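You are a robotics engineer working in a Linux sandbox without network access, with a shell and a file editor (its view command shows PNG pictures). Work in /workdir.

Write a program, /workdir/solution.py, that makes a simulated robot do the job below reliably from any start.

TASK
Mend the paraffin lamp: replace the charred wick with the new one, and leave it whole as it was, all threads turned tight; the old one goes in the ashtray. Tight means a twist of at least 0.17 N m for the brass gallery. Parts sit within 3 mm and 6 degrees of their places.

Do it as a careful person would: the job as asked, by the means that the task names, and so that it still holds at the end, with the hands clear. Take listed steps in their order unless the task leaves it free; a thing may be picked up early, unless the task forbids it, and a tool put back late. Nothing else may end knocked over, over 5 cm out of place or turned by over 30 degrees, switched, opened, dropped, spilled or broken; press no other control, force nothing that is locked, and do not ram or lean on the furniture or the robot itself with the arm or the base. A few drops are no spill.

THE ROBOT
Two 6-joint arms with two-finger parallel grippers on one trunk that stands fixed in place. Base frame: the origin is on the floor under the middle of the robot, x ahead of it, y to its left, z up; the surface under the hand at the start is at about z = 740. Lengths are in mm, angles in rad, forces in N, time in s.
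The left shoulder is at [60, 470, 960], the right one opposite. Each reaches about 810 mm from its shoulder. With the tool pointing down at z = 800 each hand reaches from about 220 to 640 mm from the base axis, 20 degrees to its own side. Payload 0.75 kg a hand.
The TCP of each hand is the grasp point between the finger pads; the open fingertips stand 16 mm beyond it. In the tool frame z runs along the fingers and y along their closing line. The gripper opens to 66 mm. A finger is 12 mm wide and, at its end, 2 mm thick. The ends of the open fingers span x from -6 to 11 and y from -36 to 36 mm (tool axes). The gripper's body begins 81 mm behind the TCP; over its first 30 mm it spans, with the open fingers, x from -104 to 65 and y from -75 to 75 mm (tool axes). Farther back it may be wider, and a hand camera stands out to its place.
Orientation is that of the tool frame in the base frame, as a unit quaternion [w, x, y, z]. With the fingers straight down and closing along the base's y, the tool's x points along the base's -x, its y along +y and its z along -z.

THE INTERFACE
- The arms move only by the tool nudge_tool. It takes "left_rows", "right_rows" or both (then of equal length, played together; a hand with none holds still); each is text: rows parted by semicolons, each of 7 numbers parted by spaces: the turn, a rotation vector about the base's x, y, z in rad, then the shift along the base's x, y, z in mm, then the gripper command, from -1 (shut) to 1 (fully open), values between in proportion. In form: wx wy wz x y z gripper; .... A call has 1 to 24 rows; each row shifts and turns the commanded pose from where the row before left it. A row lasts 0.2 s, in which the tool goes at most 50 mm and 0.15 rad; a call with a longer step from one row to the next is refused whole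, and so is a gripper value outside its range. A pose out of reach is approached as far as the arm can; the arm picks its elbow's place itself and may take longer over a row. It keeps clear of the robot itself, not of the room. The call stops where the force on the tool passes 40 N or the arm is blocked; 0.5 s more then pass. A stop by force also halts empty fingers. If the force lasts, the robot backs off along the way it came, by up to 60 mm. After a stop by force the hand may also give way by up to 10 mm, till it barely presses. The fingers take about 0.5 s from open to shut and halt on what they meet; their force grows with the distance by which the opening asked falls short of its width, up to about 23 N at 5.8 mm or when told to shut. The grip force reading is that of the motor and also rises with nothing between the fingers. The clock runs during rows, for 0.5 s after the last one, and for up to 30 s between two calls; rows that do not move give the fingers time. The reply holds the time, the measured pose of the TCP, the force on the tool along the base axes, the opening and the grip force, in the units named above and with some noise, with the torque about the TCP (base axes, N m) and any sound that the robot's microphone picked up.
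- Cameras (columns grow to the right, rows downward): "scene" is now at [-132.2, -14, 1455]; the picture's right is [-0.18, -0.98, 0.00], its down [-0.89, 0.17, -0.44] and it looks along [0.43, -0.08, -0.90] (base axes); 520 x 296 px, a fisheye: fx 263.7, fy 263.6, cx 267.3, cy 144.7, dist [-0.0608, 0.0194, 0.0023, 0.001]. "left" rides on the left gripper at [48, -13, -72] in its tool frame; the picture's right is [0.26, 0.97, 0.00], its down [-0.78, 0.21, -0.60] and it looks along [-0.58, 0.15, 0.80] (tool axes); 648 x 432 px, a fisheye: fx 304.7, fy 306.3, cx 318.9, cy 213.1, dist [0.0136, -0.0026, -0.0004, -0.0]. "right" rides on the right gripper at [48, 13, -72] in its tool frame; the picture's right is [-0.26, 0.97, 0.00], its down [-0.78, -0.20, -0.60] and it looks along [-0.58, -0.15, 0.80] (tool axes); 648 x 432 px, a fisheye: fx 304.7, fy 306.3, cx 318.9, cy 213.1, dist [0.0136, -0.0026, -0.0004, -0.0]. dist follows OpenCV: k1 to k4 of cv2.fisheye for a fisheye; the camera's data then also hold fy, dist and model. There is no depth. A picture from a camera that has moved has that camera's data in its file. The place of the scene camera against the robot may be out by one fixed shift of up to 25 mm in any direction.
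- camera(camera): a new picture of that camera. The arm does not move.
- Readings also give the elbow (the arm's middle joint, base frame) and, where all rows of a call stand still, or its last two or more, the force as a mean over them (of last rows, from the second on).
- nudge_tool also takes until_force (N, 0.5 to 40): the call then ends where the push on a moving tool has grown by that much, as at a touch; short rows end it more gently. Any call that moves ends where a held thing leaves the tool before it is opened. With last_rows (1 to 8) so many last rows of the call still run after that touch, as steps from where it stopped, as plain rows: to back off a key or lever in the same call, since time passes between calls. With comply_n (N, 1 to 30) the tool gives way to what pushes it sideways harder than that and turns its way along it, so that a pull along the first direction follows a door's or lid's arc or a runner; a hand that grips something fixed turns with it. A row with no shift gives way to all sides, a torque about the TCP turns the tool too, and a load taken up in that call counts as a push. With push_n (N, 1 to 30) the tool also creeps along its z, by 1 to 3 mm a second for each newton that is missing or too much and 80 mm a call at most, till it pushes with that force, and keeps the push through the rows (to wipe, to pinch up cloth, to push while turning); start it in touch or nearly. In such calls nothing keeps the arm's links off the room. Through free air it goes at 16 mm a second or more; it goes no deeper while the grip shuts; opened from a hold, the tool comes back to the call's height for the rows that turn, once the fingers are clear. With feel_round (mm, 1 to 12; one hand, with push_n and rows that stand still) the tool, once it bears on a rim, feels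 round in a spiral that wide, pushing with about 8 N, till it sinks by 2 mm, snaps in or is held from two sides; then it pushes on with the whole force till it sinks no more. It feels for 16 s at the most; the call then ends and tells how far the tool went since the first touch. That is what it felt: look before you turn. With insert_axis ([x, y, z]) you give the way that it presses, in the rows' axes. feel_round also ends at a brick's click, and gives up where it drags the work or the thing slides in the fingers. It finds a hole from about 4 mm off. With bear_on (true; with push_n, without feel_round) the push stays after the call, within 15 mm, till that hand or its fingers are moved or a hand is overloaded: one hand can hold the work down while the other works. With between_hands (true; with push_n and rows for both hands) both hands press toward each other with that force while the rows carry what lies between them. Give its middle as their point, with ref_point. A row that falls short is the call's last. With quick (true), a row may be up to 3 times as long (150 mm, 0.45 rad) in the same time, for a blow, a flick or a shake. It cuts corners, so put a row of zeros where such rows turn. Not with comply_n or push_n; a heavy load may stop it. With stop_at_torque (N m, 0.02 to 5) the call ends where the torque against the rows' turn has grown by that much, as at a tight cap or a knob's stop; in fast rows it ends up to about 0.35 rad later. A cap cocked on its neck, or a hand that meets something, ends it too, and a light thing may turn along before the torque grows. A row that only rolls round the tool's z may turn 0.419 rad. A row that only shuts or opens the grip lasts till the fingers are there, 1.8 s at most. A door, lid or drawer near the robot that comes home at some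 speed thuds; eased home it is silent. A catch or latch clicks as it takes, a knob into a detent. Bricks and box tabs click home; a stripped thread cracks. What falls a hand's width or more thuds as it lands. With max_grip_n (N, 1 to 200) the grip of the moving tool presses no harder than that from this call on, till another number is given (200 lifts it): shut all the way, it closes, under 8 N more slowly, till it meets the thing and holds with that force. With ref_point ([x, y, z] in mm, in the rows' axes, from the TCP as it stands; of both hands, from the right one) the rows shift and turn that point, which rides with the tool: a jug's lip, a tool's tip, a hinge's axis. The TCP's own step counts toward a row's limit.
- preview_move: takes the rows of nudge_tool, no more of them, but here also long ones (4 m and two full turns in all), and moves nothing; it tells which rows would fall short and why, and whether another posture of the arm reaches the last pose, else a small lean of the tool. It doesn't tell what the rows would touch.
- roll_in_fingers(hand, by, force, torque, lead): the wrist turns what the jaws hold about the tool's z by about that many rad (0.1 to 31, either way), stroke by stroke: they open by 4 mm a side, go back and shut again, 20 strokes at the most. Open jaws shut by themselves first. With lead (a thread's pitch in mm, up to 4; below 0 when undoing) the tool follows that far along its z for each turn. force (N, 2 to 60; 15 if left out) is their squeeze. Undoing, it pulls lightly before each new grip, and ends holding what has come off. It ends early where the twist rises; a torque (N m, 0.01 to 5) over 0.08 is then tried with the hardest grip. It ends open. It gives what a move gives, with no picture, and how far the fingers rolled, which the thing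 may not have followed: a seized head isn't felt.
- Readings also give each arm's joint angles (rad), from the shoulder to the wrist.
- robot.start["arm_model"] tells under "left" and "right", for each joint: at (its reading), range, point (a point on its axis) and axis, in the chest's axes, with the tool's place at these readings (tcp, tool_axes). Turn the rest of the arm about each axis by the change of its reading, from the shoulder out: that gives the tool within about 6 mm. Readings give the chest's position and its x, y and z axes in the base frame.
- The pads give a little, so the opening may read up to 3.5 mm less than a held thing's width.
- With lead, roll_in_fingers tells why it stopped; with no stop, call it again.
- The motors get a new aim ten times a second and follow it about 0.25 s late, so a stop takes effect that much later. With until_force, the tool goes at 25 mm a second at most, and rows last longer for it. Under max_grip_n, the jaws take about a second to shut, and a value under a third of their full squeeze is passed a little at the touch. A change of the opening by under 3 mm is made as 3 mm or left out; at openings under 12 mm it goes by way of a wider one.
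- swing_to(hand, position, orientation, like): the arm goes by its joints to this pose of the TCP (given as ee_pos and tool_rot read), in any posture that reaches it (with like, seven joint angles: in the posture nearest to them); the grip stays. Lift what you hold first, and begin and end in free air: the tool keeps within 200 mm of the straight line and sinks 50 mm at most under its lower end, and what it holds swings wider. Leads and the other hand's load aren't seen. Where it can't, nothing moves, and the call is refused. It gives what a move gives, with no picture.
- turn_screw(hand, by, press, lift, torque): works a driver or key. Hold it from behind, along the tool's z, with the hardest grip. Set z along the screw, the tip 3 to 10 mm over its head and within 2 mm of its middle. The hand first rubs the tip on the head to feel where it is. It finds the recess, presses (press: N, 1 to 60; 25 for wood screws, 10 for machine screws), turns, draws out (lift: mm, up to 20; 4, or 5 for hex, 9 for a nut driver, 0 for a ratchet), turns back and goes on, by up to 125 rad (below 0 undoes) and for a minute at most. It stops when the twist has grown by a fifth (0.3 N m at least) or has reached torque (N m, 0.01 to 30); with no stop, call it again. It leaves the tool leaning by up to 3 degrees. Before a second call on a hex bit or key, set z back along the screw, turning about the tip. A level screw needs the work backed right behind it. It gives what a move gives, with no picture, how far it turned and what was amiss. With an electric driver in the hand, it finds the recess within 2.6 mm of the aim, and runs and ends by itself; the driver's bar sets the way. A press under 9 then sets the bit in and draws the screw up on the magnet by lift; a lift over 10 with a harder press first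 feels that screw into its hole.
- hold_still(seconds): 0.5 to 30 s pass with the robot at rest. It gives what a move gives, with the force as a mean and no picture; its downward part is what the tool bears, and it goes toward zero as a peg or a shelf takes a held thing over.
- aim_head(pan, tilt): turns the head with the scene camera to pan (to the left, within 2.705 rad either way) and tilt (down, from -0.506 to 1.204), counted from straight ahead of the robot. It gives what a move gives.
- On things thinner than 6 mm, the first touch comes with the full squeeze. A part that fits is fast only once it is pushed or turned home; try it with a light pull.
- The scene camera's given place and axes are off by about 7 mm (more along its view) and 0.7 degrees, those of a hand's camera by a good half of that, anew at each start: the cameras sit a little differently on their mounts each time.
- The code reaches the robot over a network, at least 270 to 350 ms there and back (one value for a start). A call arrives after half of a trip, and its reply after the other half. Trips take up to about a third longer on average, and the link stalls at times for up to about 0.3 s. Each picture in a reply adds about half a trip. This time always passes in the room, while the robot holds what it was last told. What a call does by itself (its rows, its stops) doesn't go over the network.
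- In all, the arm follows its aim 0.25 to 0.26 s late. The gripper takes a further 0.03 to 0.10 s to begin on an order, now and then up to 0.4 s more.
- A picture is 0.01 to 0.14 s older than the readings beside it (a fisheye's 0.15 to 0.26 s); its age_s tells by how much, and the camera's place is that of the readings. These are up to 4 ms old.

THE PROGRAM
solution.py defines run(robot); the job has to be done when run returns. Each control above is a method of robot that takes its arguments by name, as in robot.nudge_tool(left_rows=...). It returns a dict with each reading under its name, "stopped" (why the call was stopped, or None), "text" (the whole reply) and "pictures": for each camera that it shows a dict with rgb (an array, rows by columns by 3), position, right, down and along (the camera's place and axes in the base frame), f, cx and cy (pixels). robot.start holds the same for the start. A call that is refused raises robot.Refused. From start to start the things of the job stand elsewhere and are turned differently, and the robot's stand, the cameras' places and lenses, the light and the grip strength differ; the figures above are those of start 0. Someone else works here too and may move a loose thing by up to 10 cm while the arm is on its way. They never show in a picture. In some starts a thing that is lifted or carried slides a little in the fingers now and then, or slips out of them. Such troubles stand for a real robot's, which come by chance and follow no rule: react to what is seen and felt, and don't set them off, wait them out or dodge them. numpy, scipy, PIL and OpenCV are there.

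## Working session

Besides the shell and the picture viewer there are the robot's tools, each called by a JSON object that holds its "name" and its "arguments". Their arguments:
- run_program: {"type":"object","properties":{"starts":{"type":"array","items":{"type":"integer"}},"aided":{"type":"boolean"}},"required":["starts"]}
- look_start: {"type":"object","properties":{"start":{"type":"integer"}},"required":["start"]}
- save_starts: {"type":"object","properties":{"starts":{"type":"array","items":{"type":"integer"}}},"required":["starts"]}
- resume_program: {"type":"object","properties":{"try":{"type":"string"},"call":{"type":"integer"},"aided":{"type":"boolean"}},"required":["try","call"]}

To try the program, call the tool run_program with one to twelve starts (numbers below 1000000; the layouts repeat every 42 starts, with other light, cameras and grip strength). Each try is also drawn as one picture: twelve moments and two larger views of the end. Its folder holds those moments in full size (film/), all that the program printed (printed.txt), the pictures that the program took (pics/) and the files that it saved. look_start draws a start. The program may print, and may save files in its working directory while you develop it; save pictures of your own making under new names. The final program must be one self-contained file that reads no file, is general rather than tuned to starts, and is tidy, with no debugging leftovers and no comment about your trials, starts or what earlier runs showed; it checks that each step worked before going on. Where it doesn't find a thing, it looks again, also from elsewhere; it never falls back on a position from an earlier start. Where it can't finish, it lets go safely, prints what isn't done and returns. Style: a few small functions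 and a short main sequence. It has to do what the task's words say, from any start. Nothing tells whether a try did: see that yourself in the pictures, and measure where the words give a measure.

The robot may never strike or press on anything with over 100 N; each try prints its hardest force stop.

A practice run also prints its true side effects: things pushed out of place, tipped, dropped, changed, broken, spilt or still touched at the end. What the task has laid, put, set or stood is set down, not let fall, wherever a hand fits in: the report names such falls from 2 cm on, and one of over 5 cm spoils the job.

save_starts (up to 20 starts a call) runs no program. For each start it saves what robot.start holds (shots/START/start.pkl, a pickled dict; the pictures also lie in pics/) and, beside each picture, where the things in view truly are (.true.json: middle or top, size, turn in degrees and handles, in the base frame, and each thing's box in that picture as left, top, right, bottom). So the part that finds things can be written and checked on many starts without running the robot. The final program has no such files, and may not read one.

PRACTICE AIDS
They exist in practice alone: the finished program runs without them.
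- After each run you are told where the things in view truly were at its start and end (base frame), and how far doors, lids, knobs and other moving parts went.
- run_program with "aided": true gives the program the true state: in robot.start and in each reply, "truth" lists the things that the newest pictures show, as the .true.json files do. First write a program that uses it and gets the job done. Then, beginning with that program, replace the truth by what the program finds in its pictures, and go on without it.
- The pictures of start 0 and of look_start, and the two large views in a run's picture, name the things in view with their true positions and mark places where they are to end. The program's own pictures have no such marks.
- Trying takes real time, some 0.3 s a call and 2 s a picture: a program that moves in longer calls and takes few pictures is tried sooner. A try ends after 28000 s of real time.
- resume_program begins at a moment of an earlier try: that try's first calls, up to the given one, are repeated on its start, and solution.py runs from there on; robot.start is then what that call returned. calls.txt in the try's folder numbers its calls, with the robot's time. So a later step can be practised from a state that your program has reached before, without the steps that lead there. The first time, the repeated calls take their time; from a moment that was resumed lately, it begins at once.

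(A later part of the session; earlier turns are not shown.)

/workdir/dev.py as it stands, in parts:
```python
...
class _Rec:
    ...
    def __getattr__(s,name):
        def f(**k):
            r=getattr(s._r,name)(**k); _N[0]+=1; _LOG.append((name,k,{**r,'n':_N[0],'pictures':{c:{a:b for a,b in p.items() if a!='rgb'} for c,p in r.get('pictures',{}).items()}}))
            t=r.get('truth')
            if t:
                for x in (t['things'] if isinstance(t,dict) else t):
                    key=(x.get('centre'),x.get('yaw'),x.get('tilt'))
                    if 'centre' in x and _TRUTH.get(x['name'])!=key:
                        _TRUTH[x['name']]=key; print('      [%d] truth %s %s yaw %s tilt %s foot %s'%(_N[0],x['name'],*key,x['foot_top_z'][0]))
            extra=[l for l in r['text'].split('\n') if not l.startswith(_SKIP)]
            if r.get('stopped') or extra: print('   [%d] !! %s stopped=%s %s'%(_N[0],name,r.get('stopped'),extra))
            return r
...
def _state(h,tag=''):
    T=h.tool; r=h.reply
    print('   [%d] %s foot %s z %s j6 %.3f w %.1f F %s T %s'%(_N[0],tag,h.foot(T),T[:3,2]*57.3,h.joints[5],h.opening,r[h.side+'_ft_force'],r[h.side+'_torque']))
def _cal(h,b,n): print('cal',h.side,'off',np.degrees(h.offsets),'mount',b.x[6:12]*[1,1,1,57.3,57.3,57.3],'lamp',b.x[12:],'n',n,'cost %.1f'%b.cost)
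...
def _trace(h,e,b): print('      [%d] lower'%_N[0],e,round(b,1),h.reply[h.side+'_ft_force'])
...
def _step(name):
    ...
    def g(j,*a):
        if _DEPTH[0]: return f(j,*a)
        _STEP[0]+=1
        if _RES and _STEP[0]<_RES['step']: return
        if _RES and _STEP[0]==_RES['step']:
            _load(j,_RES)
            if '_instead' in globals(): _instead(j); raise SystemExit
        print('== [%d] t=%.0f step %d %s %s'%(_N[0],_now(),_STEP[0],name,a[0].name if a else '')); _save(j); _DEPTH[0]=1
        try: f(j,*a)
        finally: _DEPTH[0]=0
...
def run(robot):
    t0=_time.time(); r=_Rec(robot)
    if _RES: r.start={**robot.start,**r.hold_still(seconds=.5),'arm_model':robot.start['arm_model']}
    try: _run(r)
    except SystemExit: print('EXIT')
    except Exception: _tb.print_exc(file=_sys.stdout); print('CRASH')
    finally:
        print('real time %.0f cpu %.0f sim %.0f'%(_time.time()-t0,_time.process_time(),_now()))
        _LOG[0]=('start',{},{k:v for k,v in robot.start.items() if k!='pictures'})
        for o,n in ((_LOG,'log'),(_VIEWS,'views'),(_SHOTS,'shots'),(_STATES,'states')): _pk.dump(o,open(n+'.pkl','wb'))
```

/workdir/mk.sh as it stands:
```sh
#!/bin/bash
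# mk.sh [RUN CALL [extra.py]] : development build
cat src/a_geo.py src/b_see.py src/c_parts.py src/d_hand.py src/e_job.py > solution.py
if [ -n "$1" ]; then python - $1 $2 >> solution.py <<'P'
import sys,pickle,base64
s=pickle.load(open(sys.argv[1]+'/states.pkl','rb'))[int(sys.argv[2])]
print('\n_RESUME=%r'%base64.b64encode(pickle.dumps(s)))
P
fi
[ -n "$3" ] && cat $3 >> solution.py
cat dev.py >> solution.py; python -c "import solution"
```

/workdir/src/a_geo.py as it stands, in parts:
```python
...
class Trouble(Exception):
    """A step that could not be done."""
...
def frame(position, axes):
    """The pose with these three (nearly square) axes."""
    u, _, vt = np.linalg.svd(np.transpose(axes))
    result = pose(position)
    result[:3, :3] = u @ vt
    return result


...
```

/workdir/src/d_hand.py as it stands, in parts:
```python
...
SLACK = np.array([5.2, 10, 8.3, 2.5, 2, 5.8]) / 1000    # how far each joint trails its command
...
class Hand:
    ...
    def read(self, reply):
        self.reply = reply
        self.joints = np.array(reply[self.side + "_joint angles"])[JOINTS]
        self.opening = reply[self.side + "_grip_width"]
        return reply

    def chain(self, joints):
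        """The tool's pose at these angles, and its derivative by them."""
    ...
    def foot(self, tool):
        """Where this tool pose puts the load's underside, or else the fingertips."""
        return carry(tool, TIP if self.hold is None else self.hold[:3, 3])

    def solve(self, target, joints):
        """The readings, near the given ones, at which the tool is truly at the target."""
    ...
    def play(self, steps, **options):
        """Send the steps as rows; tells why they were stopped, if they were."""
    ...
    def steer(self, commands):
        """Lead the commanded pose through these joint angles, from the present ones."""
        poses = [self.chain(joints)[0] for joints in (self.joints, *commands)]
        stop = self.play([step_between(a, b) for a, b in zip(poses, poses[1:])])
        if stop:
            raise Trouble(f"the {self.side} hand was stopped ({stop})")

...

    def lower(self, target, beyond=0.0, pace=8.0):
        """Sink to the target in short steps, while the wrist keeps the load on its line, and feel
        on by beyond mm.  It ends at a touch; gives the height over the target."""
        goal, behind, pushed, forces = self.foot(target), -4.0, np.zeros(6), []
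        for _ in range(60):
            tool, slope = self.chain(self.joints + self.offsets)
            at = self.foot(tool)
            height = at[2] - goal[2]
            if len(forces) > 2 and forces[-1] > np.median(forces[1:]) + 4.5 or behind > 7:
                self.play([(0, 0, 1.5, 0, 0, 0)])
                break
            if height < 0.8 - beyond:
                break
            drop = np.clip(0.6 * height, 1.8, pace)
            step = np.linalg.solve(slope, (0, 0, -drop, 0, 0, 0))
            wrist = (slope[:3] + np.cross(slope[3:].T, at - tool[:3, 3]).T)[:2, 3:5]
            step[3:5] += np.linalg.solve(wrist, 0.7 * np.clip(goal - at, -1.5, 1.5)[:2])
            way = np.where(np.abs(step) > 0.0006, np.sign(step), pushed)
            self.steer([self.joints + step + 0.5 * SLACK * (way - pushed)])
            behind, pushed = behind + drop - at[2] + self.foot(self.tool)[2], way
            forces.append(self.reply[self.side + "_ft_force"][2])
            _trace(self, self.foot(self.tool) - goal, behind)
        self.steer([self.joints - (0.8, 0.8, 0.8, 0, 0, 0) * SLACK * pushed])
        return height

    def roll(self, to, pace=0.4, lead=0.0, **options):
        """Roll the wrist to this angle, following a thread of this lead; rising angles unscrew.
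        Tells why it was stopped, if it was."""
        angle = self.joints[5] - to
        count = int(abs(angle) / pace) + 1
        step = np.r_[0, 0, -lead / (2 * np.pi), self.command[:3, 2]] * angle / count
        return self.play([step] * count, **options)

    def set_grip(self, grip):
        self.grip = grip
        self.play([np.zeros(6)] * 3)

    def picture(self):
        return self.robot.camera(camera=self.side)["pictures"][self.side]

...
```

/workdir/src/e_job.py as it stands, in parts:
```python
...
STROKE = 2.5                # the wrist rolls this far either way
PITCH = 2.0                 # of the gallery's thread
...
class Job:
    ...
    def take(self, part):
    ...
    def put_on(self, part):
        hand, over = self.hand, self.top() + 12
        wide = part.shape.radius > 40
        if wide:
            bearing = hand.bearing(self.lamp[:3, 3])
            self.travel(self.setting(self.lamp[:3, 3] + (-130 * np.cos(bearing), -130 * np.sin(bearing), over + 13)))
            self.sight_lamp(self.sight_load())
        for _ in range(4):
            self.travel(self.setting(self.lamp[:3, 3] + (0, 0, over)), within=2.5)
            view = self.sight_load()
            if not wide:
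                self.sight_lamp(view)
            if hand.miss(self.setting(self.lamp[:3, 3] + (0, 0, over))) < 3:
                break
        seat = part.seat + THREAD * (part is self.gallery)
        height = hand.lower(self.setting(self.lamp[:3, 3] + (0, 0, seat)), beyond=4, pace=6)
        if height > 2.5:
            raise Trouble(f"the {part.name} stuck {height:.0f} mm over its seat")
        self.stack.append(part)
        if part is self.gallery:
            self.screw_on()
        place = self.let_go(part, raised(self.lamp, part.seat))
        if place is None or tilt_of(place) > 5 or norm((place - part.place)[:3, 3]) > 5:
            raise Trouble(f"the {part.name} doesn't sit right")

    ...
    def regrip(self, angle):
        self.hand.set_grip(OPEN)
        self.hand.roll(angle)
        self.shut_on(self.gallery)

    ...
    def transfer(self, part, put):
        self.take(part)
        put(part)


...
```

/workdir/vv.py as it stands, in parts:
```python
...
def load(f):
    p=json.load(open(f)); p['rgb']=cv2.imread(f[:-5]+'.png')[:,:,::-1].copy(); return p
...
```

View /workdir/v/a.png

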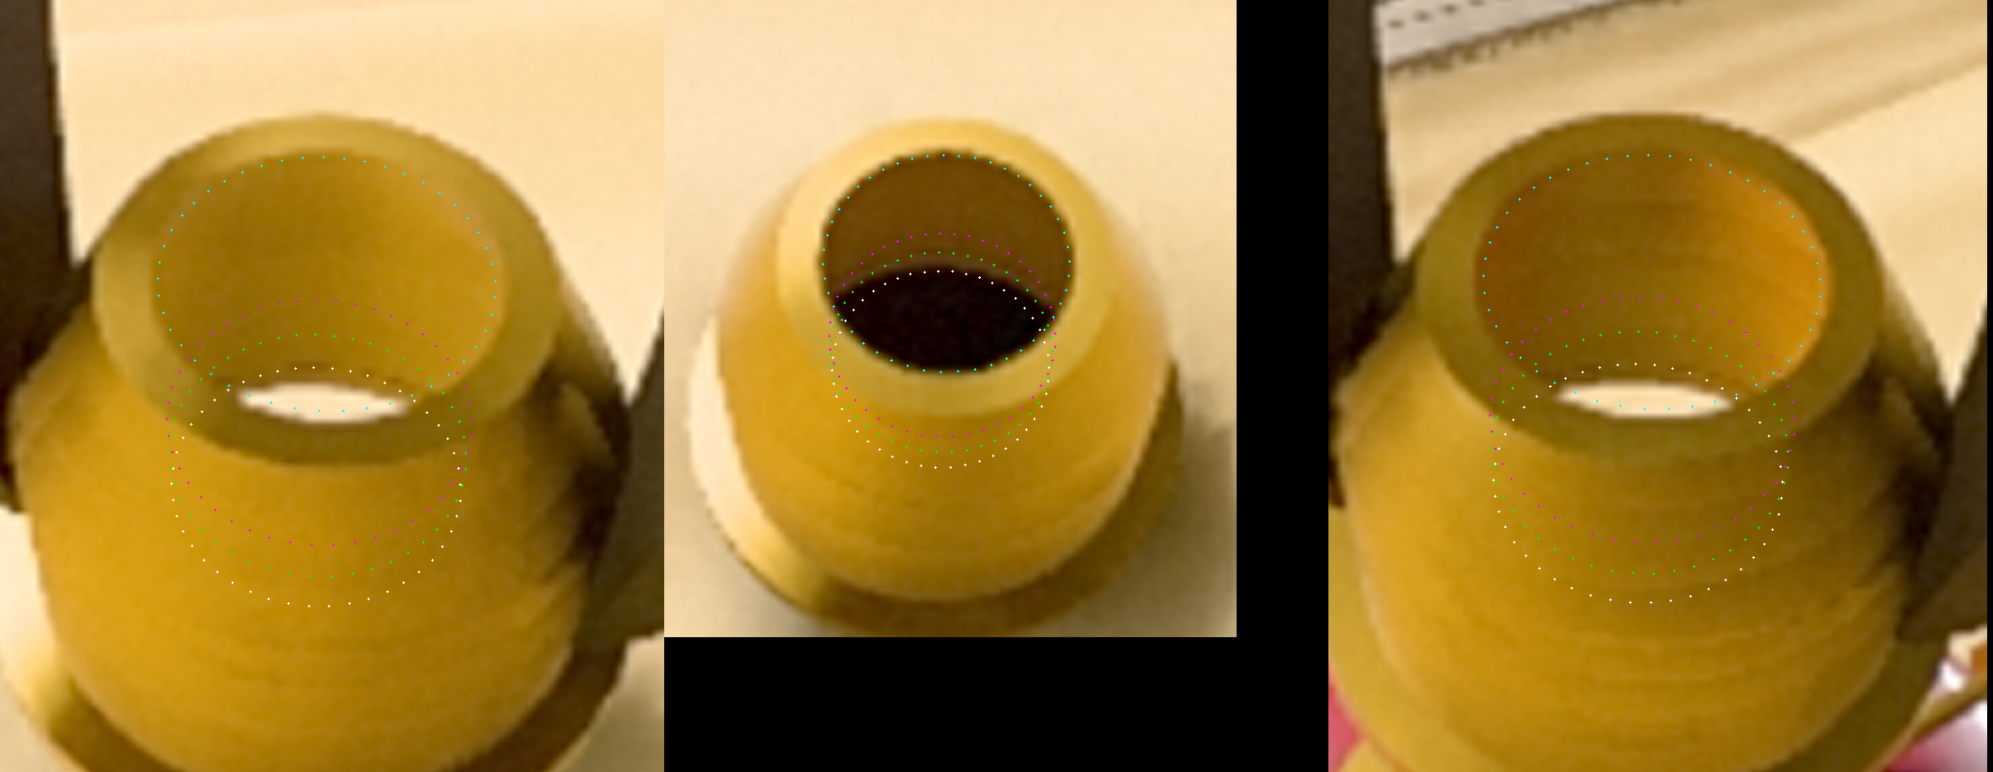

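```bash
cd /workdir; sed -i "s/if 'centre' in x and _TRUTH.get(x\['name'\])!=key:/if 'centre' in x and x['name'] not in ('lamp board','lamp leaflet') and _TRUTH.get(x['name'])!=key:/" dev.py; cat > x1.py <<'E'
def _instead(j):
    h=j.hand; h.hold=frame((3.9,.2,23.8),[np.cross((0,1,0),(-.096,-.01,-.995)),(0,1,0),(-.096,-.01,-.995)])
    _state(h,'start'); h.set_grip(0.3); _state(h,'open'); h.picture(); h.set_grip(-1); _state(h,'shut'); h.set_grip(0.3); h.picture()
E
./mk.sh runs/016_start0 215 x1.py
```

```text
(no output)
```

{"name": "resume_program", "arguments": {"try": "runs/016_start0", "call": 226, "aided": true}}

```text
start 0: the program ran to its end; ended at 389 s after 6 calls; force stops 0; side effects: none; picture: runs/018_start0/film.png
truly, at the start (base frame, mm): wick middle [300.0, 82.0, 769.0], turned 95.0 degrees; glass chimney middle [420.0, 130.0, 903.0], turned -90.0 degrees; opal shade middle [420.0, 130.0, 915.0], turned -90.0 degrees; brass gallery middle [420.0, 130.0, 843.0], turned -90.0 degrees; dish top [330.0, -130.0, 753.0], turned -90.0 degrees; ashtray middle [330.0, -130.0, 758.0], turned -90.0 degrees; lamp font middle [420.0, 130.0, 795.0], turned -90.0 degrees; lamp board middle [400.0, 130.0, 756.0], turned -90.0 degrees
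truly, at the end (base frame, mm): wick middle [419.0, 130.0, 840.0], turned 111.0 degrees; burner cone middle [419.0, 130.0, 854.0], turned -90.0 degrees; glass chimney middle [493.0, 463.0, 804.0], turned -47.0 degrees; opal shade middle [333.0, 454.0, 779.0], turned -50.0 degrees; brass gallery middle [327.0, 314.0, 767.0], turned 58.0 degrees; charred wick middle [324.0, -119.0, 773.0], turned -112.0 degrees; dish top [330.0, -130.0, 753.0], turned -90.0 degrees; lamp font middle [420.0, 130.0, 795.0], turned -90.0 degrees; lamp board middle [400.0, 130.0, 756.0], turned -90.0 degrees; ashtray middle [330.0, -130.0, 758.0], turned -90.0 degrees; lamp leaflet middle [702.0, 14.0, 873.0], turned -95.0 degrees
      [216] truth wick [419.0, 130.0, 841.0] yaw 111.0 tilt 2 foot 820.0
      [216] truth glass chimney [493.0, 463.0, 804.0] yaw -47.0 tilt 0 foot 749.0
      [216] truth opal shade [333.0, 454.0, 779.0] yaw -50.0 tilt 0 foot 749.0
      [216] truth brass gallery [327.0, 314.0, 767.0] yaw 58.0 tilt 0 foot 749.0
      [216] truth lamp font [420.0, 130.0, 795.0] yaw -90.0 tilt 0 foot 749.0
      [216] truth ashtray [330.0, -130.0, 758.0] yaw -90.0 tilt 0 foot 749.0
   [216] start foot [413.  130.8 847.4] z [  4.4  -4.  -57. ] j6 -0.007 w 31.1 F [-1.1, 0.9, 7.3] T [0.19, 0.22, 0.01]
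      [217] truth wick [419.0, 130.0, 840.0] yaw 111.0 tilt 0 foot 820.0
   [217] open foot [412.2 131.3 842.7] z [  4.1  -3.9 -57. ] j6 -0.007 w 43.1 F [0.9, -1.0, 3.3] T [0.0, 0.08, -0.01]
      [218] truth burner cone [420.0, 130.0, 854.0] yaw -90.0 tilt 0 foot 841.0
      [218] truth charred wick [324.0, -119.0, 773.0] yaw -112.0 tilt 0 foot 753.0
      [219] truth burner cone [419.0, 130.0, 854.0] yaw -90.0 tilt 0 foot 841.0
   [219] shut foot [412.  131.5 841.7] z [  4.1  -3.8 -57. ] j6 -0.007 w 30.8 F [-0.8, 0.3, 4.0] T [-0.04, 0.16, -0.02]
EXIT
real time 14 cpu 1 sim 388
```

```bash
cd /workdir; python - <<'E'
s=open('src/d_hand.py').read()
a=s.index('    def lower('); b=s.index('    def roll(')
s=s[:a]+'''    def lower(self, target, beyond=0.0, pace=8.0):
        """Sink to the target in short steps, while the wrist keeps the load on its line, and feel
        on by beyond mm.  It ends at a touch; gives the height over the target."""
        goal, behind, pushed, signs = self.foot(target), 0.0, np.zeros(6), []
        for _ in range(60):
            tool, slope = self.chain(self.joints + self.offsets)
            at = self.foot(tool)
            height = at[2] - goal[2]
            if len(signs) > 2 and (signs[-1] > np.median(signs[1:], axis=0) + (4.5, 5.5)).any():
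                self.play([(0, 0, 1.5, 0, 0, 0)])
                break
            if height < 0.8 - beyond:
                break
            drop = np.clip(0.6 * height, 1.8, pace)
            step = np.linalg.solve(slope, (0, 0, -drop, 0, 0, 0))
            wrist = (slope[:3] + np.cross(slope[3:].T, at - tool[:3, 3]).T)[:2, 3:5]
            if height > 2.5:
                step[3:5] += np.linalg.solve(wrist, 0.7 * np.clip(goal - at, -1.5, 1.5)[:2])
            way = np.where(np.abs(step) > 0.0006, np.sign(step), pushed)
            self.steer([self.joints + step + 0.5 * SLACK * (way - pushed)])
            behind, pushed = behind + drop - at[2] + self.foot(self.tool)[2], way
            signs.append((self.reply[self.side + "_ft_force"][2], behind))
            _trace(self, self.foot(self.tool) - goal, behind)
        self.steer([self.joints - (0.8, 0.8, 0.8, 0, 0, 0) * SLACK * pushed])
        return height

'''+s[b:]
open('src/d_hand.py','w').write(s)
s=open('src/e_job.py').read()
s=s.replace("        if height > 2.5:\n            raise Trouble(f\"the {part.name} stuck","        if height > (2.5 if part is self.gallery else 7):\n            raise Trouble(f\"the {part.name} stuck")
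s=s.replace('''        self.take(part)
        put(part)
''','''        if self.held is None:
            self.take(part)
        put(part)
''')
s=s.replace('''        raise SystemExit
''','''        h = self.hand
        h.roll(STROKE, pace=0.3)
        h.play([(0, 0, -2, 0, 0, 0)])
        for k in range(2):
            for a in (1.25, 0, -1.25, -2.5):
                if h.roll(a, pace=0.12, lead=PITCH, stop_at_torque=0.15):
                    raise SystemExit
            h.picture()
            self.regrip(STROKE)
        for k in range(16):
            if h.roll(h.joints[5] - 0.3, pace=0.08, lead=PITCH, stop_at_torque=0.15):
                break
        h.picture()
        raise SystemExit
''')
open('src/e_job.py','w').write(s)
s=open('dev.py').read()
s=s.replace("T %s'%(_N[0],tag,h.foot(T),T[:3,2]*57.3,h.joints[5],h.opening,r[h.side+'_ft_force'],r[h.side+'_torque'])","T %s'%(_N[0],tag,h.foot(T),T[:3,2]*57.3,h.joints[5],h.opening,r[h.side+'_ft_force'],r[h.side+'_torque'])")
s=s.replace("if _RES: r.start={**robot.start,**r.hold_still(seconds=.5),'arm_model':robot.start['arm_model']}","if _RES: r.start={**robot.start,**r.hold_still(seconds=.5),'arm_model':robot.start['arm_model']}")
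open('dev.py','w').write(s)
E
./mk.sh runs/016_start0 215
```

```text
(no output)
```

{"name": "resume_program", "arguments": {"try": "runs/016_start0", "call": 215, "aided": true}}

```text
start 0: the program ran to its end; ended at 504 s after 80 calls; force stops 0; side effects: pl gallery is still touched; picture: runs/019_start0/film.png
truly, at the start (base frame, mm): wick middle [300.0, 82.0, 769.0], turned 95.0 degrees; glass chimney middle [420.0, 130.0, 903.0], turned -90.0 degrees; opal shade middle [420.0, 130.0, 915.0], turned -90.0 degrees; brass gallery middle [420.0, 130.0, 843.0], turned -90.0 degrees; dish top [330.0, -130.0, 753.0], turned -90.0 degrees; ashtray middle [330.0, -130.0, 758.0], turned -90.0 degrees; lamp font middle [420.0, 130.0, 795.0], turned -90.0 degrees; lamp board middle [400.0, 130.0, 756.0], turned -90.0 degrees
truly, at the end (base frame, mm): wick middle [421.0, 129.0, 840.0], turned 112.0 degrees; burner cone middle [422.0, 129.0, 854.0], turned -91.0 degrees; glass chimney middle [493.0, 463.0, 804.0], turned -47.0 degrees; opal shade middle [333.0, 454.0, 779.0], turned -50.0 degrees; brass gallery middle [422.0, 129.0, 843.0], turned 45.0 degrees; charred wick middle [323.0, -119.0, 773.0], turned -112.0 degrees; dish top [330.0, -131.0, 753.0], turned -90.0 degrees; lamp font middle [422.0, 129.0, 795.0], turned -89.0 degrees; lamp board middle [400.0, 130.0, 756.0], turned -90.0 degrees; ashtray middle [330.0, -131.0, 758.0], turned -90.0 degrees; lamp leaflet middle [702.0, 14.0, 873.0], turned -95.0 degrees
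.34, -0.07]
      [284] truth brass gallery [422.0, 129.0, 844.0] yaw -174.0 tilt 0 foot 826.0
   [284] roll foot [414.9 125.9 826.7] z [  0.9  -0.8 -57.3] j6 2.208 w 51.5 F [3.9, -3.0, 0.4] T [0.13, 0.37, 0.14]
      [285] truth brass gallery [422.0, 129.0, 844.0] yaw 169.0 tilt 0 foot 826.0
   [285] roll foot [414.1 126.1 826.7] z [  0.9  -0.8 -57.3] j6 1.904 w 51.5 F [5.3, -3.9, 3.0] T [0.37, 0.4, 0.17]
      [286] truth brass gallery [422.0, 129.0, 844.0] yaw 152.0 tilt 0 foot 826.0
   [286] roll foot [413.4 126.4 826.7] z [  0.9  -0.8 -57.3] j6 1.614 w 51.5 F [-0.2, 0.8, 0.1] T [0.02, 0.24, 0.21]
      [287] truth brass gallery [422.0, 129.0, 844.0] yaw 135.0 tilt 0 foot 825.0
   [287] roll foot [412.9 126.9 826.7] z [  0.9  -0.8 -57.3] j6 1.312 w 51.5 F [0.8, -0.4, 0.2] T [-0.06, 0.07, 0.21]
      [288] truth brass gallery [422.0, 129.0, 844.0] yaw 118.0 tilt 0 foot 825.0
   [288] roll foot [412.5 127.6 826.7] z [  0.9  -0.8 -57.3] j6 1.014 w 51.5 F [-1.9, 1.6, 0.2] T [-0.39, -0.18, 0.13]
      [289] truth brass gallery [422.0, 129.0, 844.0] yaw 100.0 tilt 0 foot 825.0
      [289] truth charred wick [323.0, -119.0, 773.0] yaw -112.0 tilt 0 foot 753.0
   [289] roll foot [412.3 128.4 826.6] z [  0.9  -0.9 -57.3] j6 0.710 w 51.5 F [-1.5, 2.6, -0.5] T [-0.49, -0.04, 0.17]
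      [290] truth brass gallery [422.0, 129.0, 844.0] yaw 83.0 tilt 0 foot 825.0
   [290] roll foot [412.4 129.2 826.6] z [  0.9  -0.9 -57.3] j6 0.412 w 51.5 F [-1.2, 1.9, 0.3] T [-0.38, 0.02, 0.14]
      [291] truth brass gallery [422.0, 129.0, 843.0] yaw 66.0 tilt 0 foot 825.0
   [291] roll foot [412.7 129.9 826.6] z [  0.9  -0.9 -57.3] j6 0.112 w 51.5 F [-4.8, 5.1, -0.6] T [-0.3, -0.04, 0.25]
      [292] truth brass gallery [422.0, 129.0, 843.0] yaw 50.0 tilt 0 foot 825.0
   [292] roll foot [413.3 130.6 826.6] z [  0.8  -1.  -57.3] j6 -0.183 w 51.5 F [-4.7, 4.1, 0.6] T [-0.18, 0.03, 0.44]
      [293] truth brass gallery [422.0, 129.0, 843.0] yaw 45.0 tilt 0 foot 825.0
   [293] roll foot [413.7 133.2 826.6] z [  0.5  -0.7 -57.3] j6 -0.483 w 50.1 F [-4.2, 4.3, -0.1] T [0.04, 0.01, 0.3]
   [294] !! nudge_tool stopped=stopped in row 3 (left hand): the torque grew by the amount asked; the commanded pose is now the measured one ['stopped in row 3 (left hand): the torque grew by the amount asked; the commanded pose is now the measured one']
   [294] roll foot [414.  132.5 826.6] z [  0.5  -0.9 -57.3] j6 -0.635 w 50.4 F [3.5, -2.5, 1.8] T [0.05, 0.16, -0.26]
EXIT
real time 273 cpu 5 sim 503
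```

```bash
cd /workdir; grep -v "charred\|chimney\|shade" runs/019_start0/printed.txt | cut -c1-150 | awk '!/truth (burner|wick)/' | sed -n '1,150p' | grep -v "truth brass gallery \[32" | sed 's/^ *//' | grep -v "^\[2[0-5][0-9]\] lower \["
```

```text
[216] truth lamp font [420.0, 130.0, 795.0] yaw -90.0 tilt 0 foot 749.0
[216] truth ashtray [330.0, -130.0, 758.0] yaw -90.0 tilt 0 foot 749.0
== [216] t=367 step 9 transfer cone
[218] travel foot [413.9 129.6 874.7] z [  3.9  -3.5 -57.1] j6 -0.007 w 31.1 F [4.6, -4.5, 0.8] T [0.18, 0.05, -0.03]
[219] fit CONE at [413.9 129.9 873.8] d=[ 0.   0.2 -0.9] tilt 0.8 sup 0.65/0.00 n 355 (0.3s)
[219] sight_load foot [413.9 129.9 873.8] z [  3.9  -3.5 -57.1] j6 -0.007 w 31.1 F [4.6, -4.5, 0.8] T [0.18, 0.05, -0.03]
hold [ 3.9  0.2 23.8] [ -5.6  -0.6 -57. ]
[219] fit WITH_WICK at [412.8 130.1 750.5] d=[ 0.9 -0.4 -0.2] tilt 0.3 sup 0.67/0.26 n 387 (0.5s)
[227] lower -> 5.9 foot [412.1 130.8 845. ] z [  4.   -3.9 -57. ] j6 -0.005 w 31.1 F [-2.5, 3.2, 1.0] T [-0.06, 0.05, -0.04]
[230] fit CONE at [412.1 131.2 843.9] d=[-0.7  1.1  1.3] tilt 1.0 sup 0.60/0.57 n 321 (0.2s)
[230] put_on foot [414.2 129.1 892.7] z [  3.9  -3.7 -57. ] j6 -0.007 w 66.1 F [4.1, -4.6, -1.5] T [0.0, -0.06, 0.04]
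== [230] t=386 step 10 transfer gallery
[232] travel foot [315.4 315.1 805.5] z [  0.1   0.  -57.3] j6 -0.010 w 66.1 F [-4.8, 2.4, 0.4] T [-0.04, -0.12, 0.02]
[233] fit GALLERY at [318.  314.2 750. ] d=[-0.5 -0.6 -0.6] tilt 0.0 sup 0.66/0.44 n 576 (0.3s)
[241] lower -> -0.8 foot [316.8 314.9 769.2] z [  0.5  -0.1 -57.3] j6 -0.007 w 66.1 F [-0.1, 1.0, 0.5] T [0.07, -0.01, -0.01]
[242] shut_on foot [317.3 315.6 769.2] z [  0.6   0.1 -57.3] j6 0.000 w 49.8 F [-0.7, 1.8, 1.6] T [0.01, 0.09, -0.08]
[244] truth brass gallery [418.0, 135.0, 892.0] yaw 45.0 tilt 1 foot 873.0
[245] truth brass gallery [419.0, 130.0, 896.0] yaw 45.0 tilt 1 foot 878.0
[246] truth brass gallery [417.0, 132.0, 897.0] yaw 45.0 tilt 1 foot 878.0
[247] truth brass gallery [420.0, 129.0, 902.0] yaw 45.0 tilt 0 foot 884.0
[248] truth brass gallery [419.0, 131.0, 902.0] yaw 45.0 tilt 0 foot 884.0
[248] travel foot [413.8 129.9 884.4] z [  0.4  -0.1 -57.3] j6 -0.005 w 49.8 F [2.4, -1.6, -1.6] T [0.0, -0.02, -0.05]
[249] fit GALLERY at [411.7 131.6 885.4] d=[-2.1  1.7  1. ] tilt 0.1 sup 0.69/0.00 n 793 (0.5s)
[249] sight_load foot [411.7 131.6 885.4] z [  0.4  -0.1 -57.3] j6 -0.005 w 49.8 F [2.4, -1.6, -1.6] T [0.0, -0.02, -0.05]
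hold [ 2.6 -0.2 34.5] [ -0.4   0.2 -57.3]
[249] fit WITH_CONE at [412.8 131.  749.8] d=[ 0.   0.9 -0.8] tilt 0.4 sup 0.69/0.32 n 378 (0.5s)
[250] truth brass gallery [418.0, 131.0, 899.0] yaw 45.0 tilt 0 foot 880.0
[250] travel foot [411.2 131.8 881.4] z [  0.4  -0.2 -57.3] j6 -0.005 w 49.8 F [-3.4, 4.6, -1.3] T [-0.12, -0.04, -0.04]
[251] fit GALLERY at [411.1 131.8 881.4] d=[-0.  0.  0.] tilt 0.1 sup 0.68/0.00 n 794 (0.5s)
[251] sight_load foot [411.1 131.8 881.4] z [  0.4  -0.2 -57.3] j6 -0.005 w 49.8 F [-3.4, 4.6, -1.3] T [-0.12, -0.04, -0.04]
hold [ 2.7 -0.2 34.5] [ -0.4   0.2 -57.3]
[251] fit WITH_CONE at [412.9 130.4 749.6] d=[ 0.  -0.5 -0.2] tilt 0.5 sup 0.67/0.27 n 389 (0.5s)
[252] truth brass gallery [420.0, 129.0, 896.0] yaw 45.0 tilt 1 foot 878.0
[253] truth brass gallery [421.0, 129.0, 892.0] yaw 45.0 tilt 1 foot 873.0
[254] truth brass gallery [420.0, 129.0, 885.0] yaw 45.0 tilt 1 foot 867.0
[255] truth brass gallery [420.0, 129.0, 880.0] yaw 45.0 tilt 0 foot 861.0
[256] truth brass gallery [420.0, 129.0, 873.0] yaw 45.0 tilt 0 foot 855.0
[257] truth brass gallery [419.0, 131.0, 866.0] yaw 45.0 tilt 0 foot 848.0
[258] truth brass gallery [420.0, 131.0, 862.0] yaw 45.0 tilt 0 foot 843.0
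[259] truth brass gallery [420.0, 130.0, 856.0] yaw 45.0 tilt 1 foot 837.0
[260] truth brass gallery [420.0, 130.0, 850.0] yaw 45.0 tilt 1 foot 832.0
[260] lower [0.7 0.5 3.6] 5.0 [1.3, -0.6, 3.3]
[261] truth brass gallery [420.0, 130.0, 847.0] yaw 45.0 tilt 0 foot 829.0
[261] lower [-0.4  0.   0.6] 4.1 [3.1, -2.4, 3.9]
[262] lower [0.3 0.1 0.6] 5.9 [-0.7, 2.1, 5.1]
[263] lower [0.3 0.1 0.6] 7.7 [1.0, -1.7, 8.3]
[265] lower -> 0.6 foot [412.8 130.8 830.4] z [  0.9  -0.8 -57.3] j6 -0.007 w 49.8 F [-4.5, 5.7, -0.2] T [-0.03, -0.24, -0.05]
[266] truth brass gallery [420.0, 129.0, 847.0] yaw 51.0 tilt 0 foot 829.0
[266] truth lamp font [420.0, 129.0, 795.0] yaw -86.0 tilt 0 foot 749.0
[266] roll foot [415.3 122.3 830.6] z [  1.3  -1.3 -57.3] j6 2.485 w 50.7 F [3.8, -3.5, 0.4] T [0.15, 0.12, -0.35]
[268] truth brass gallery [420.0, 129.0, 847.0] yaw -17.0 tilt 0 foot 829.0
[268] roll foot [407.1 125.  829.6] z [  0.3  -0.7 -57.3] j6 1.274 w 50.1 F [-6.2, 4.6, 5.1] T [-0.17, 0.01, 0.24]
[269] truth brass gallery [423.0, 129.0, 847.0] yaw -89.0 tilt 0 foot 828.0
[269] truth lamp font [423.0, 129.0, 795.0] yaw -88.0 tilt 0 foot 749.0
[269] roll foot [409.4 134.7 828.9] z [ -0.1  -0.3 -57.3] j6 -0.002 w 50.1 F [-8.5, 10.5, 4.3] T [-0.37, 0.24, 0.18]
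[270] truth brass gallery [423.0, 129.0, 846.0] yaw -160.0 tilt 0 foot 828.0
[270] truth ashtray [330.0, -131.0, 758.0] yaw -90.0 tilt 0 foot 749.0
[270] roll foot [419.2 136.2 829.6] z [  0.9  -0.7 -57.3] j6 -1.248 w 50.1 F [-2.0, 5.3, 2.3] T [0.25, 0.5, 0.22]
[271] truth brass gallery [422.0, 129.0, 846.0] yaw 128.0 tilt 0 foot 828.0
[271] truth lamp font [422.0, 129.0, 795.0] yaw -89.0 tilt 0 foot 749.0
[271] roll foot [423.6 128.5 830.1] z [  1.8  -1.6 -57.2] j6 -2.494 w 49.8 F [-0.3, 1.9, -0.5] T [0.01, 0.01, 0.16]
[272] truth brass gallery [422.0, 129.0, 846.0] yaw 127.0 tilt 0 foot 828.0
[274] roll foot [415.6 124.7 830. ] z [  1.1  -1.1 -57.3] j6 2.478 w 65.8 F [-0.3, 0.7, 1.6] T [0.12, 0.08, -0.11]
[275] truth brass gallery [422.0, 129.0, 846.0] yaw 128.0 tilt 0 foot 827.0
[275] shut_on foot [415.8 125.2 829. ] z [  1.   -1.1 -57.3] j6 2.487 w 49.8 F [-1.8, 1.9, 0.7] T [-0.03, 0.03, -0.21]
[276] truth brass gallery [422.0, 129.0, 845.0] yaw 58.0 tilt 0 foot 827.0
[276] roll foot [411.7 127.  828.9] z [  0.7  -0.9 -57.3] j6 1.265 w 49.8 F [-1.3, 1.9, 0.8] T [-0.07, 0.14, 0.18]
[277] truth brass gallery [422.0, 129.0, 845.0] yaw -14.0 tilt 0 foot 827.0
[277] roll foot [412.8 131.5 828.8] z [  0.6  -1.  -57.3] j6 -0.002 w 49.8 F [-5.4, 5.5, -0.8] T [-0.38, 0.26, 0.12]
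[278] truth brass gallery [422.0, 129.0, 845.0] yaw -85.0 tilt 0 foot 826.0
[278] roll foot [416.2 132.2 827.9] z [  0.6  -1.  -57.3] j6 -1.244 w 49.8 F [-1.9, 1.6, -0.2] T [0.27, 0.6, 0.19]
[279] truth brass gallery [422.0, 129.0, 844.0] yaw -157.0 tilt 0 foot 826.0
[279] roll foot [418.8 128.9 828. ] z [  0.8  -1.1 -57.3] j6 -2.499 w 49.8 F [-1.2, 2.3, -0.3] T [-0.28, 0.14, 0.16]
[282] roll foot [415.5 125.5 827.7] z [  0.9  -1.  -57.3] j6 2.485 w 65.8 F [3.2, -0.9, 0.2] T [0.02, 0.12, -0.04]
[283] shut_on foot [415.9 126.3 826.7] z [  0.9  -0.7 -57.3] j6 2.494 w 51.5 F [-5.3, 7.2, -0.1] T [-0.17, -0.34, -0.07]
[284] truth brass gallery [422.0, 129.0, 844.0] yaw -174.0 tilt 0 foot 826.0
[284] roll foot [414.9 125.9 826.7] z [  0.9  -0.8 -57.3] j6 2.208 w 51.5 F [3.9, -3.0, 0.4] T [0.13, 0.37, 0.14]
[285] truth brass gallery [422.0, 129.0, 844.0] yaw 169.0 tilt 0 foot 826.0
[285] roll foot [414.1 126.1 826.7] z [  0.9  -0.8 -57.3] j6 1.904 w 51.5 F [5.3, -3.9, 3.0] T [0.37, 0.4, 0.17]
[286] truth brass gallery [422.0, 129.0, 844.0] yaw 152.0 tilt 0 foot 826.0
[286] roll foot [413.4 126.4 826.7] z [  0.9  -0.8 -57.3] j6 1.614 w 51.5 F [-0.2, 0.8, 0.1] T [0.02, 0.24, 0.21]
[287] truth brass gallery [422.0, 129.0, 844.0] yaw 135.0 tilt 0 foot 825.0
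[287] roll foot [412.9 126.9 826.7] z [  0.9  -0.8 -57.3] j6 1.312 w 51.5 F [0.8, -0.4, 0.2] T [-0.06, 0.07, 0.21]
[288] truth brass gallery [422.0, 129.0, 844.0] yaw 118.0 tilt 0 foot 825.0
[288] roll foot [412.5 127.6 826.7] z [  0.9  -0.8 -57.3] j6 1.014 w 51.5 F [-1.9, 1.6, 0.2] T [-0.39, -0.18, 0.13]
[289] truth brass gallery [422.0, 129.0, 844.0] yaw 100.0 tilt 0 foot 825.0
[289] roll foot [412.3 128.4 826.6] z [  0.9  -0.9 -57.3] j6 0.710 w 51.5 F [-1.5, 2.6, -0.5] T [-0.49, -0.04, 0.17]
[290] truth brass gallery [422.0, 129.0, 844.0] yaw 83.0 tilt 0 foot 825.0
[290] roll foot [412.4 129.2 826.6] z [  0.9  -0.9 -57.3] j6 0.412 w 51.5 F [-1.2, 1.9, 0.3] T [-0.38, 0.02, 0.14]
[291] truth brass gallery [422.0, 129.0, 843.0] yaw 66.0 tilt 0 foot 825.0
[291] roll foot [412.7 129.9 826.6] z [  0.9  -0.9 -57.3] j6 0.112 w 51.5 F [-4.8, 5.1, -0.6] T [-0.3, -0.04, 0.25]
[292] truth brass gallery [422.0, 129.0, 843.0] yaw 50.0 tilt 0 foot 825.0
[292] roll foot [413.3 130.6 826.6] z [  0.8  -1.  -57.3] j6 -0.183 w 51.5 F [-4.7, 4.1, 0.6] T [-0.18, 0.03, 0.44]
[293] truth brass gallery [422.0, 129.0, 843.0] yaw 45.0 tilt 0 foot 825.0
[293] roll foot [413.7 133.2 826.6] z [  0.5  -0.7 -57.3] j6 -0.483 w 50.1 F [-4.2, 4.3, -0.1] T [0.04, 0.01, 0.3]
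[294] !! nudge_tool stopped=stopped in row 3 (left hand): the torque grew by the amount asked; the commanded pose is now the measured one ['stopped
[294] roll foot [414.  132.5 826.6] z [  0.5  -0.9 -57.3] j6 -0.635 w 50.4 F [3.5, -2.5, 1.8] T [0.05, 0.16, -0.26]
EXIT
real time 273 cpu 5 sim 503
```

```bash
cd /workdir; python - <<'E'
import pickle,numpy as np
from scipy.spatial.transform import Rotation as R
np.set_printoptions(precision=2,suppress=True)
for run,a,b in (('016',79,96),('019',264,295)):
  L=pickle.load(open(f'runs/{run}_start0/log.pkl','rb'))
  for n,k,r in L[1:]:
    if 'left_torque' in r and a<=r['n']<=b:
        q=r['left_tool_rot']; z=R.from_quat(np.roll(q,-1)).as_matrix()[:,2]
        print(r['n'],'t %.1f'%r['t'],'j6 %.3f'%r['left_joint angles'][6],'tau6 %.2f'%(-z@r['left_torque']),r['left_torque'],'w',r['left_grip_width'],r['left_grasp_force'],len(k.get('left_rows','').split(';')))
print(r['text'])
E
```

```text
79 t 147.5 j6 -0.009 tau6 -0.02 [-0.09, -0.03, -0.03] w 66.1 0.0 1
80 t 149.7 j6 -0.009 tau6 0.02 [-0.15, -0.05, 0.01] w 51.5 22.6 3
81 t 151.7 j6 0.330 tau6 -0.27 [0.04, -0.07, -0.27] w 51.5 22.9 6
82 t 154.2 j6 2.501 tau6 -0.10 [0.06, 0.32, -0.09] w 51.5 23.2 8
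83 t 155.8 j6 2.506 tau6 -0.09 [-0.05, 0.03, -0.09] w 66.1 0.0 3
84 t 159.3 j6 -2.478 tau6 0.16 [-0.08, -0.06, 0.15] w 66.1 0.0 13
85 t 160.9 j6 -2.484 tau6 0.19 [0.01, 0.09, 0.19] w 49.8 23.3 3
86 t 165.2 j6 2.475 tau6 -0.14 [0.12, 0.21, -0.13] w 49.8 22.9 17
87 t 166.8 j6 2.478 tau6 -0.12 [0.15, 0.01, -0.11] w 65.8 0.1 3
88 t 170.3 j6 -2.473 tau6 0.13 [-0.13, -0.06, 0.12] w 65.8 0.1 13
89 t 171.9 j6 -2.484 tau6 0.04 [-0.17, -0.11, 0.02] w 51.5 23.0 3
90 t 176.3 j6 2.485 tau6 -0.20 [0.25, 0.32, -0.17] w 51.5 22.8 17
91 t 177.9 j6 2.491 tau6 -0.12 [0.17, 0.01, -0.11] w 66.1 0.1 3
92 t 181.5 j6 -2.485 tau6 0.12 [0.11, 0.01, 0.13] w 66.1 0.0 13
93 t 183.6 j6 -2.489 tau6 0.06 [0.09, -0.08, 0.07] w 49.8 22.8 3
94 t 186.3 j6 -0.023 tau6 -0.13 [-0.05, -0.11, -0.14] w 49.8 23.1 9
95 t 188.1 j6 -0.017 tau6 -0.06 [-0.16, -0.25, -0.08] w 49.8 23.3 5
96 t 191.0 j6 -0.014 tau6 -0.15 [0.03, 0.15, -0.14] w 49.8 23.0 10
264 t 435.0 j6 -0.007 tau6 -0.03 [0.03, -0.22, -0.03] w 49.8 23.5 1
265 t 436.1 j6 -0.007 tau6 -0.05 [-0.03, -0.24, -0.05] w 49.8 23.2 1
266 t 439.2 j6 2.485 tau6 -0.36 [0.15, 0.12, -0.35] w 50.7 20.8 9
267 t 440.3 j6 2.487 tau6 -0.28 [0.17, 0.12, -0.27] w 50.7 21.2 1
268 t 444.9 j6 1.274 tau6 0.25 [-0.17, 0.01, 0.24] w 50.1 19.5 11
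269 t 448.0 j6 -0.002 tau6 0.21 [-0.37, 0.24, 0.18] w 50.1 19.6 11
270 t 451.1 j6 -1.248 tau6 0.20 [0.25, 0.5, 0.22] w 50.1 19.7 11
271 t 454.2 j6 -2.494 tau6 0.16 [0.01, 0.01, 0.16] w 49.8 19.5 11
273 t 456.4 j6 -2.505 tau6 0.13 [-0.11, 0.0, 0.12] w 65.8 0.1 3
274 t 459.8 j6 2.478 tau6 -0.12 [0.12, 0.08, -0.11] w 65.8 0.0 13
275 t 461.4 j6 2.487 tau6 -0.21 [-0.03, 0.03, -0.21] w 49.8 22.7 3
276 t 467.0 j6 1.265 tau6 0.19 [-0.07, 0.14, 0.18] w 49.8 23.0 11
277 t 470.1 j6 -0.002 tau6 0.15 [-0.38, 0.26, 0.12] w 49.8 22.8 11
278 t 473.5 j6 -1.244 tau6 0.17 [0.27, 0.6, 0.19] w 49.8 23.2 11
279 t 476.6 j6 -2.499 tau6 0.18 [-0.28, 0.14, 0.16] w 49.8 23.2 11
281 t 478.7 j6 -2.506 tau6 0.19 [-0.05, 0.09, 0.19] w 65.8 0.1 3
282 t 482.2 j6 2.485 tau6 -0.04 [0.02, 0.12, -0.04] w 65.8 0.0 13
283 t 483.9 j6 2.494 tau6 -0.05 [-0.17, -0.34, -0.07] w 51.5 23.2 3
284 t 485.9 j6 2.208 tau6 0.13 [0.13, 0.37, 0.14] w 51.5 23.5 4
285 t 487.6 j6 1.904 tau6 0.14 [0.37, 0.4, 0.17] w 51.5 22.7 4
286 t 489.2 j6 1.614 tau6 0.21 [0.02, 0.24, 0.21] w 51.5 23.0 4
287 t 490.9 j6 1.312 tau6 0.21 [-0.06, 0.07, 0.21] w 51.5 22.4 4
288 t 492.5 j6 1.014 tau6 0.16 [-0.39, -0.18, 0.13] w 51.5 23.0 4
289 t 494.2 j6 0.710 tau6 0.21 [-0.49, -0.04, 0.17] w 51.5 23.6 4
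290 t 495.8 j6 0.412 tau6 0.17 [-0.38, 0.02, 0.14] w 51.5 23.0 4
291 t 497.5 j6 0.112 tau6 0.28 [-0.3, -0.04, 0.25] w 51.5 22.9 4
292 t 499.1 j6 -0.183 tau6 0.45 [-0.18, 0.03, 0.44] w 51.5 23.0 4
293 t 501.2 j6 -0.483 tau6 0.30 [0.04, 0.01, 0.3] w 50.1 20.0 4
294 t 502.9 j6 -0.635 tau6 -0.26 [0.05, 0.16, -0.26] w 50.4 20.5 4
taken
```

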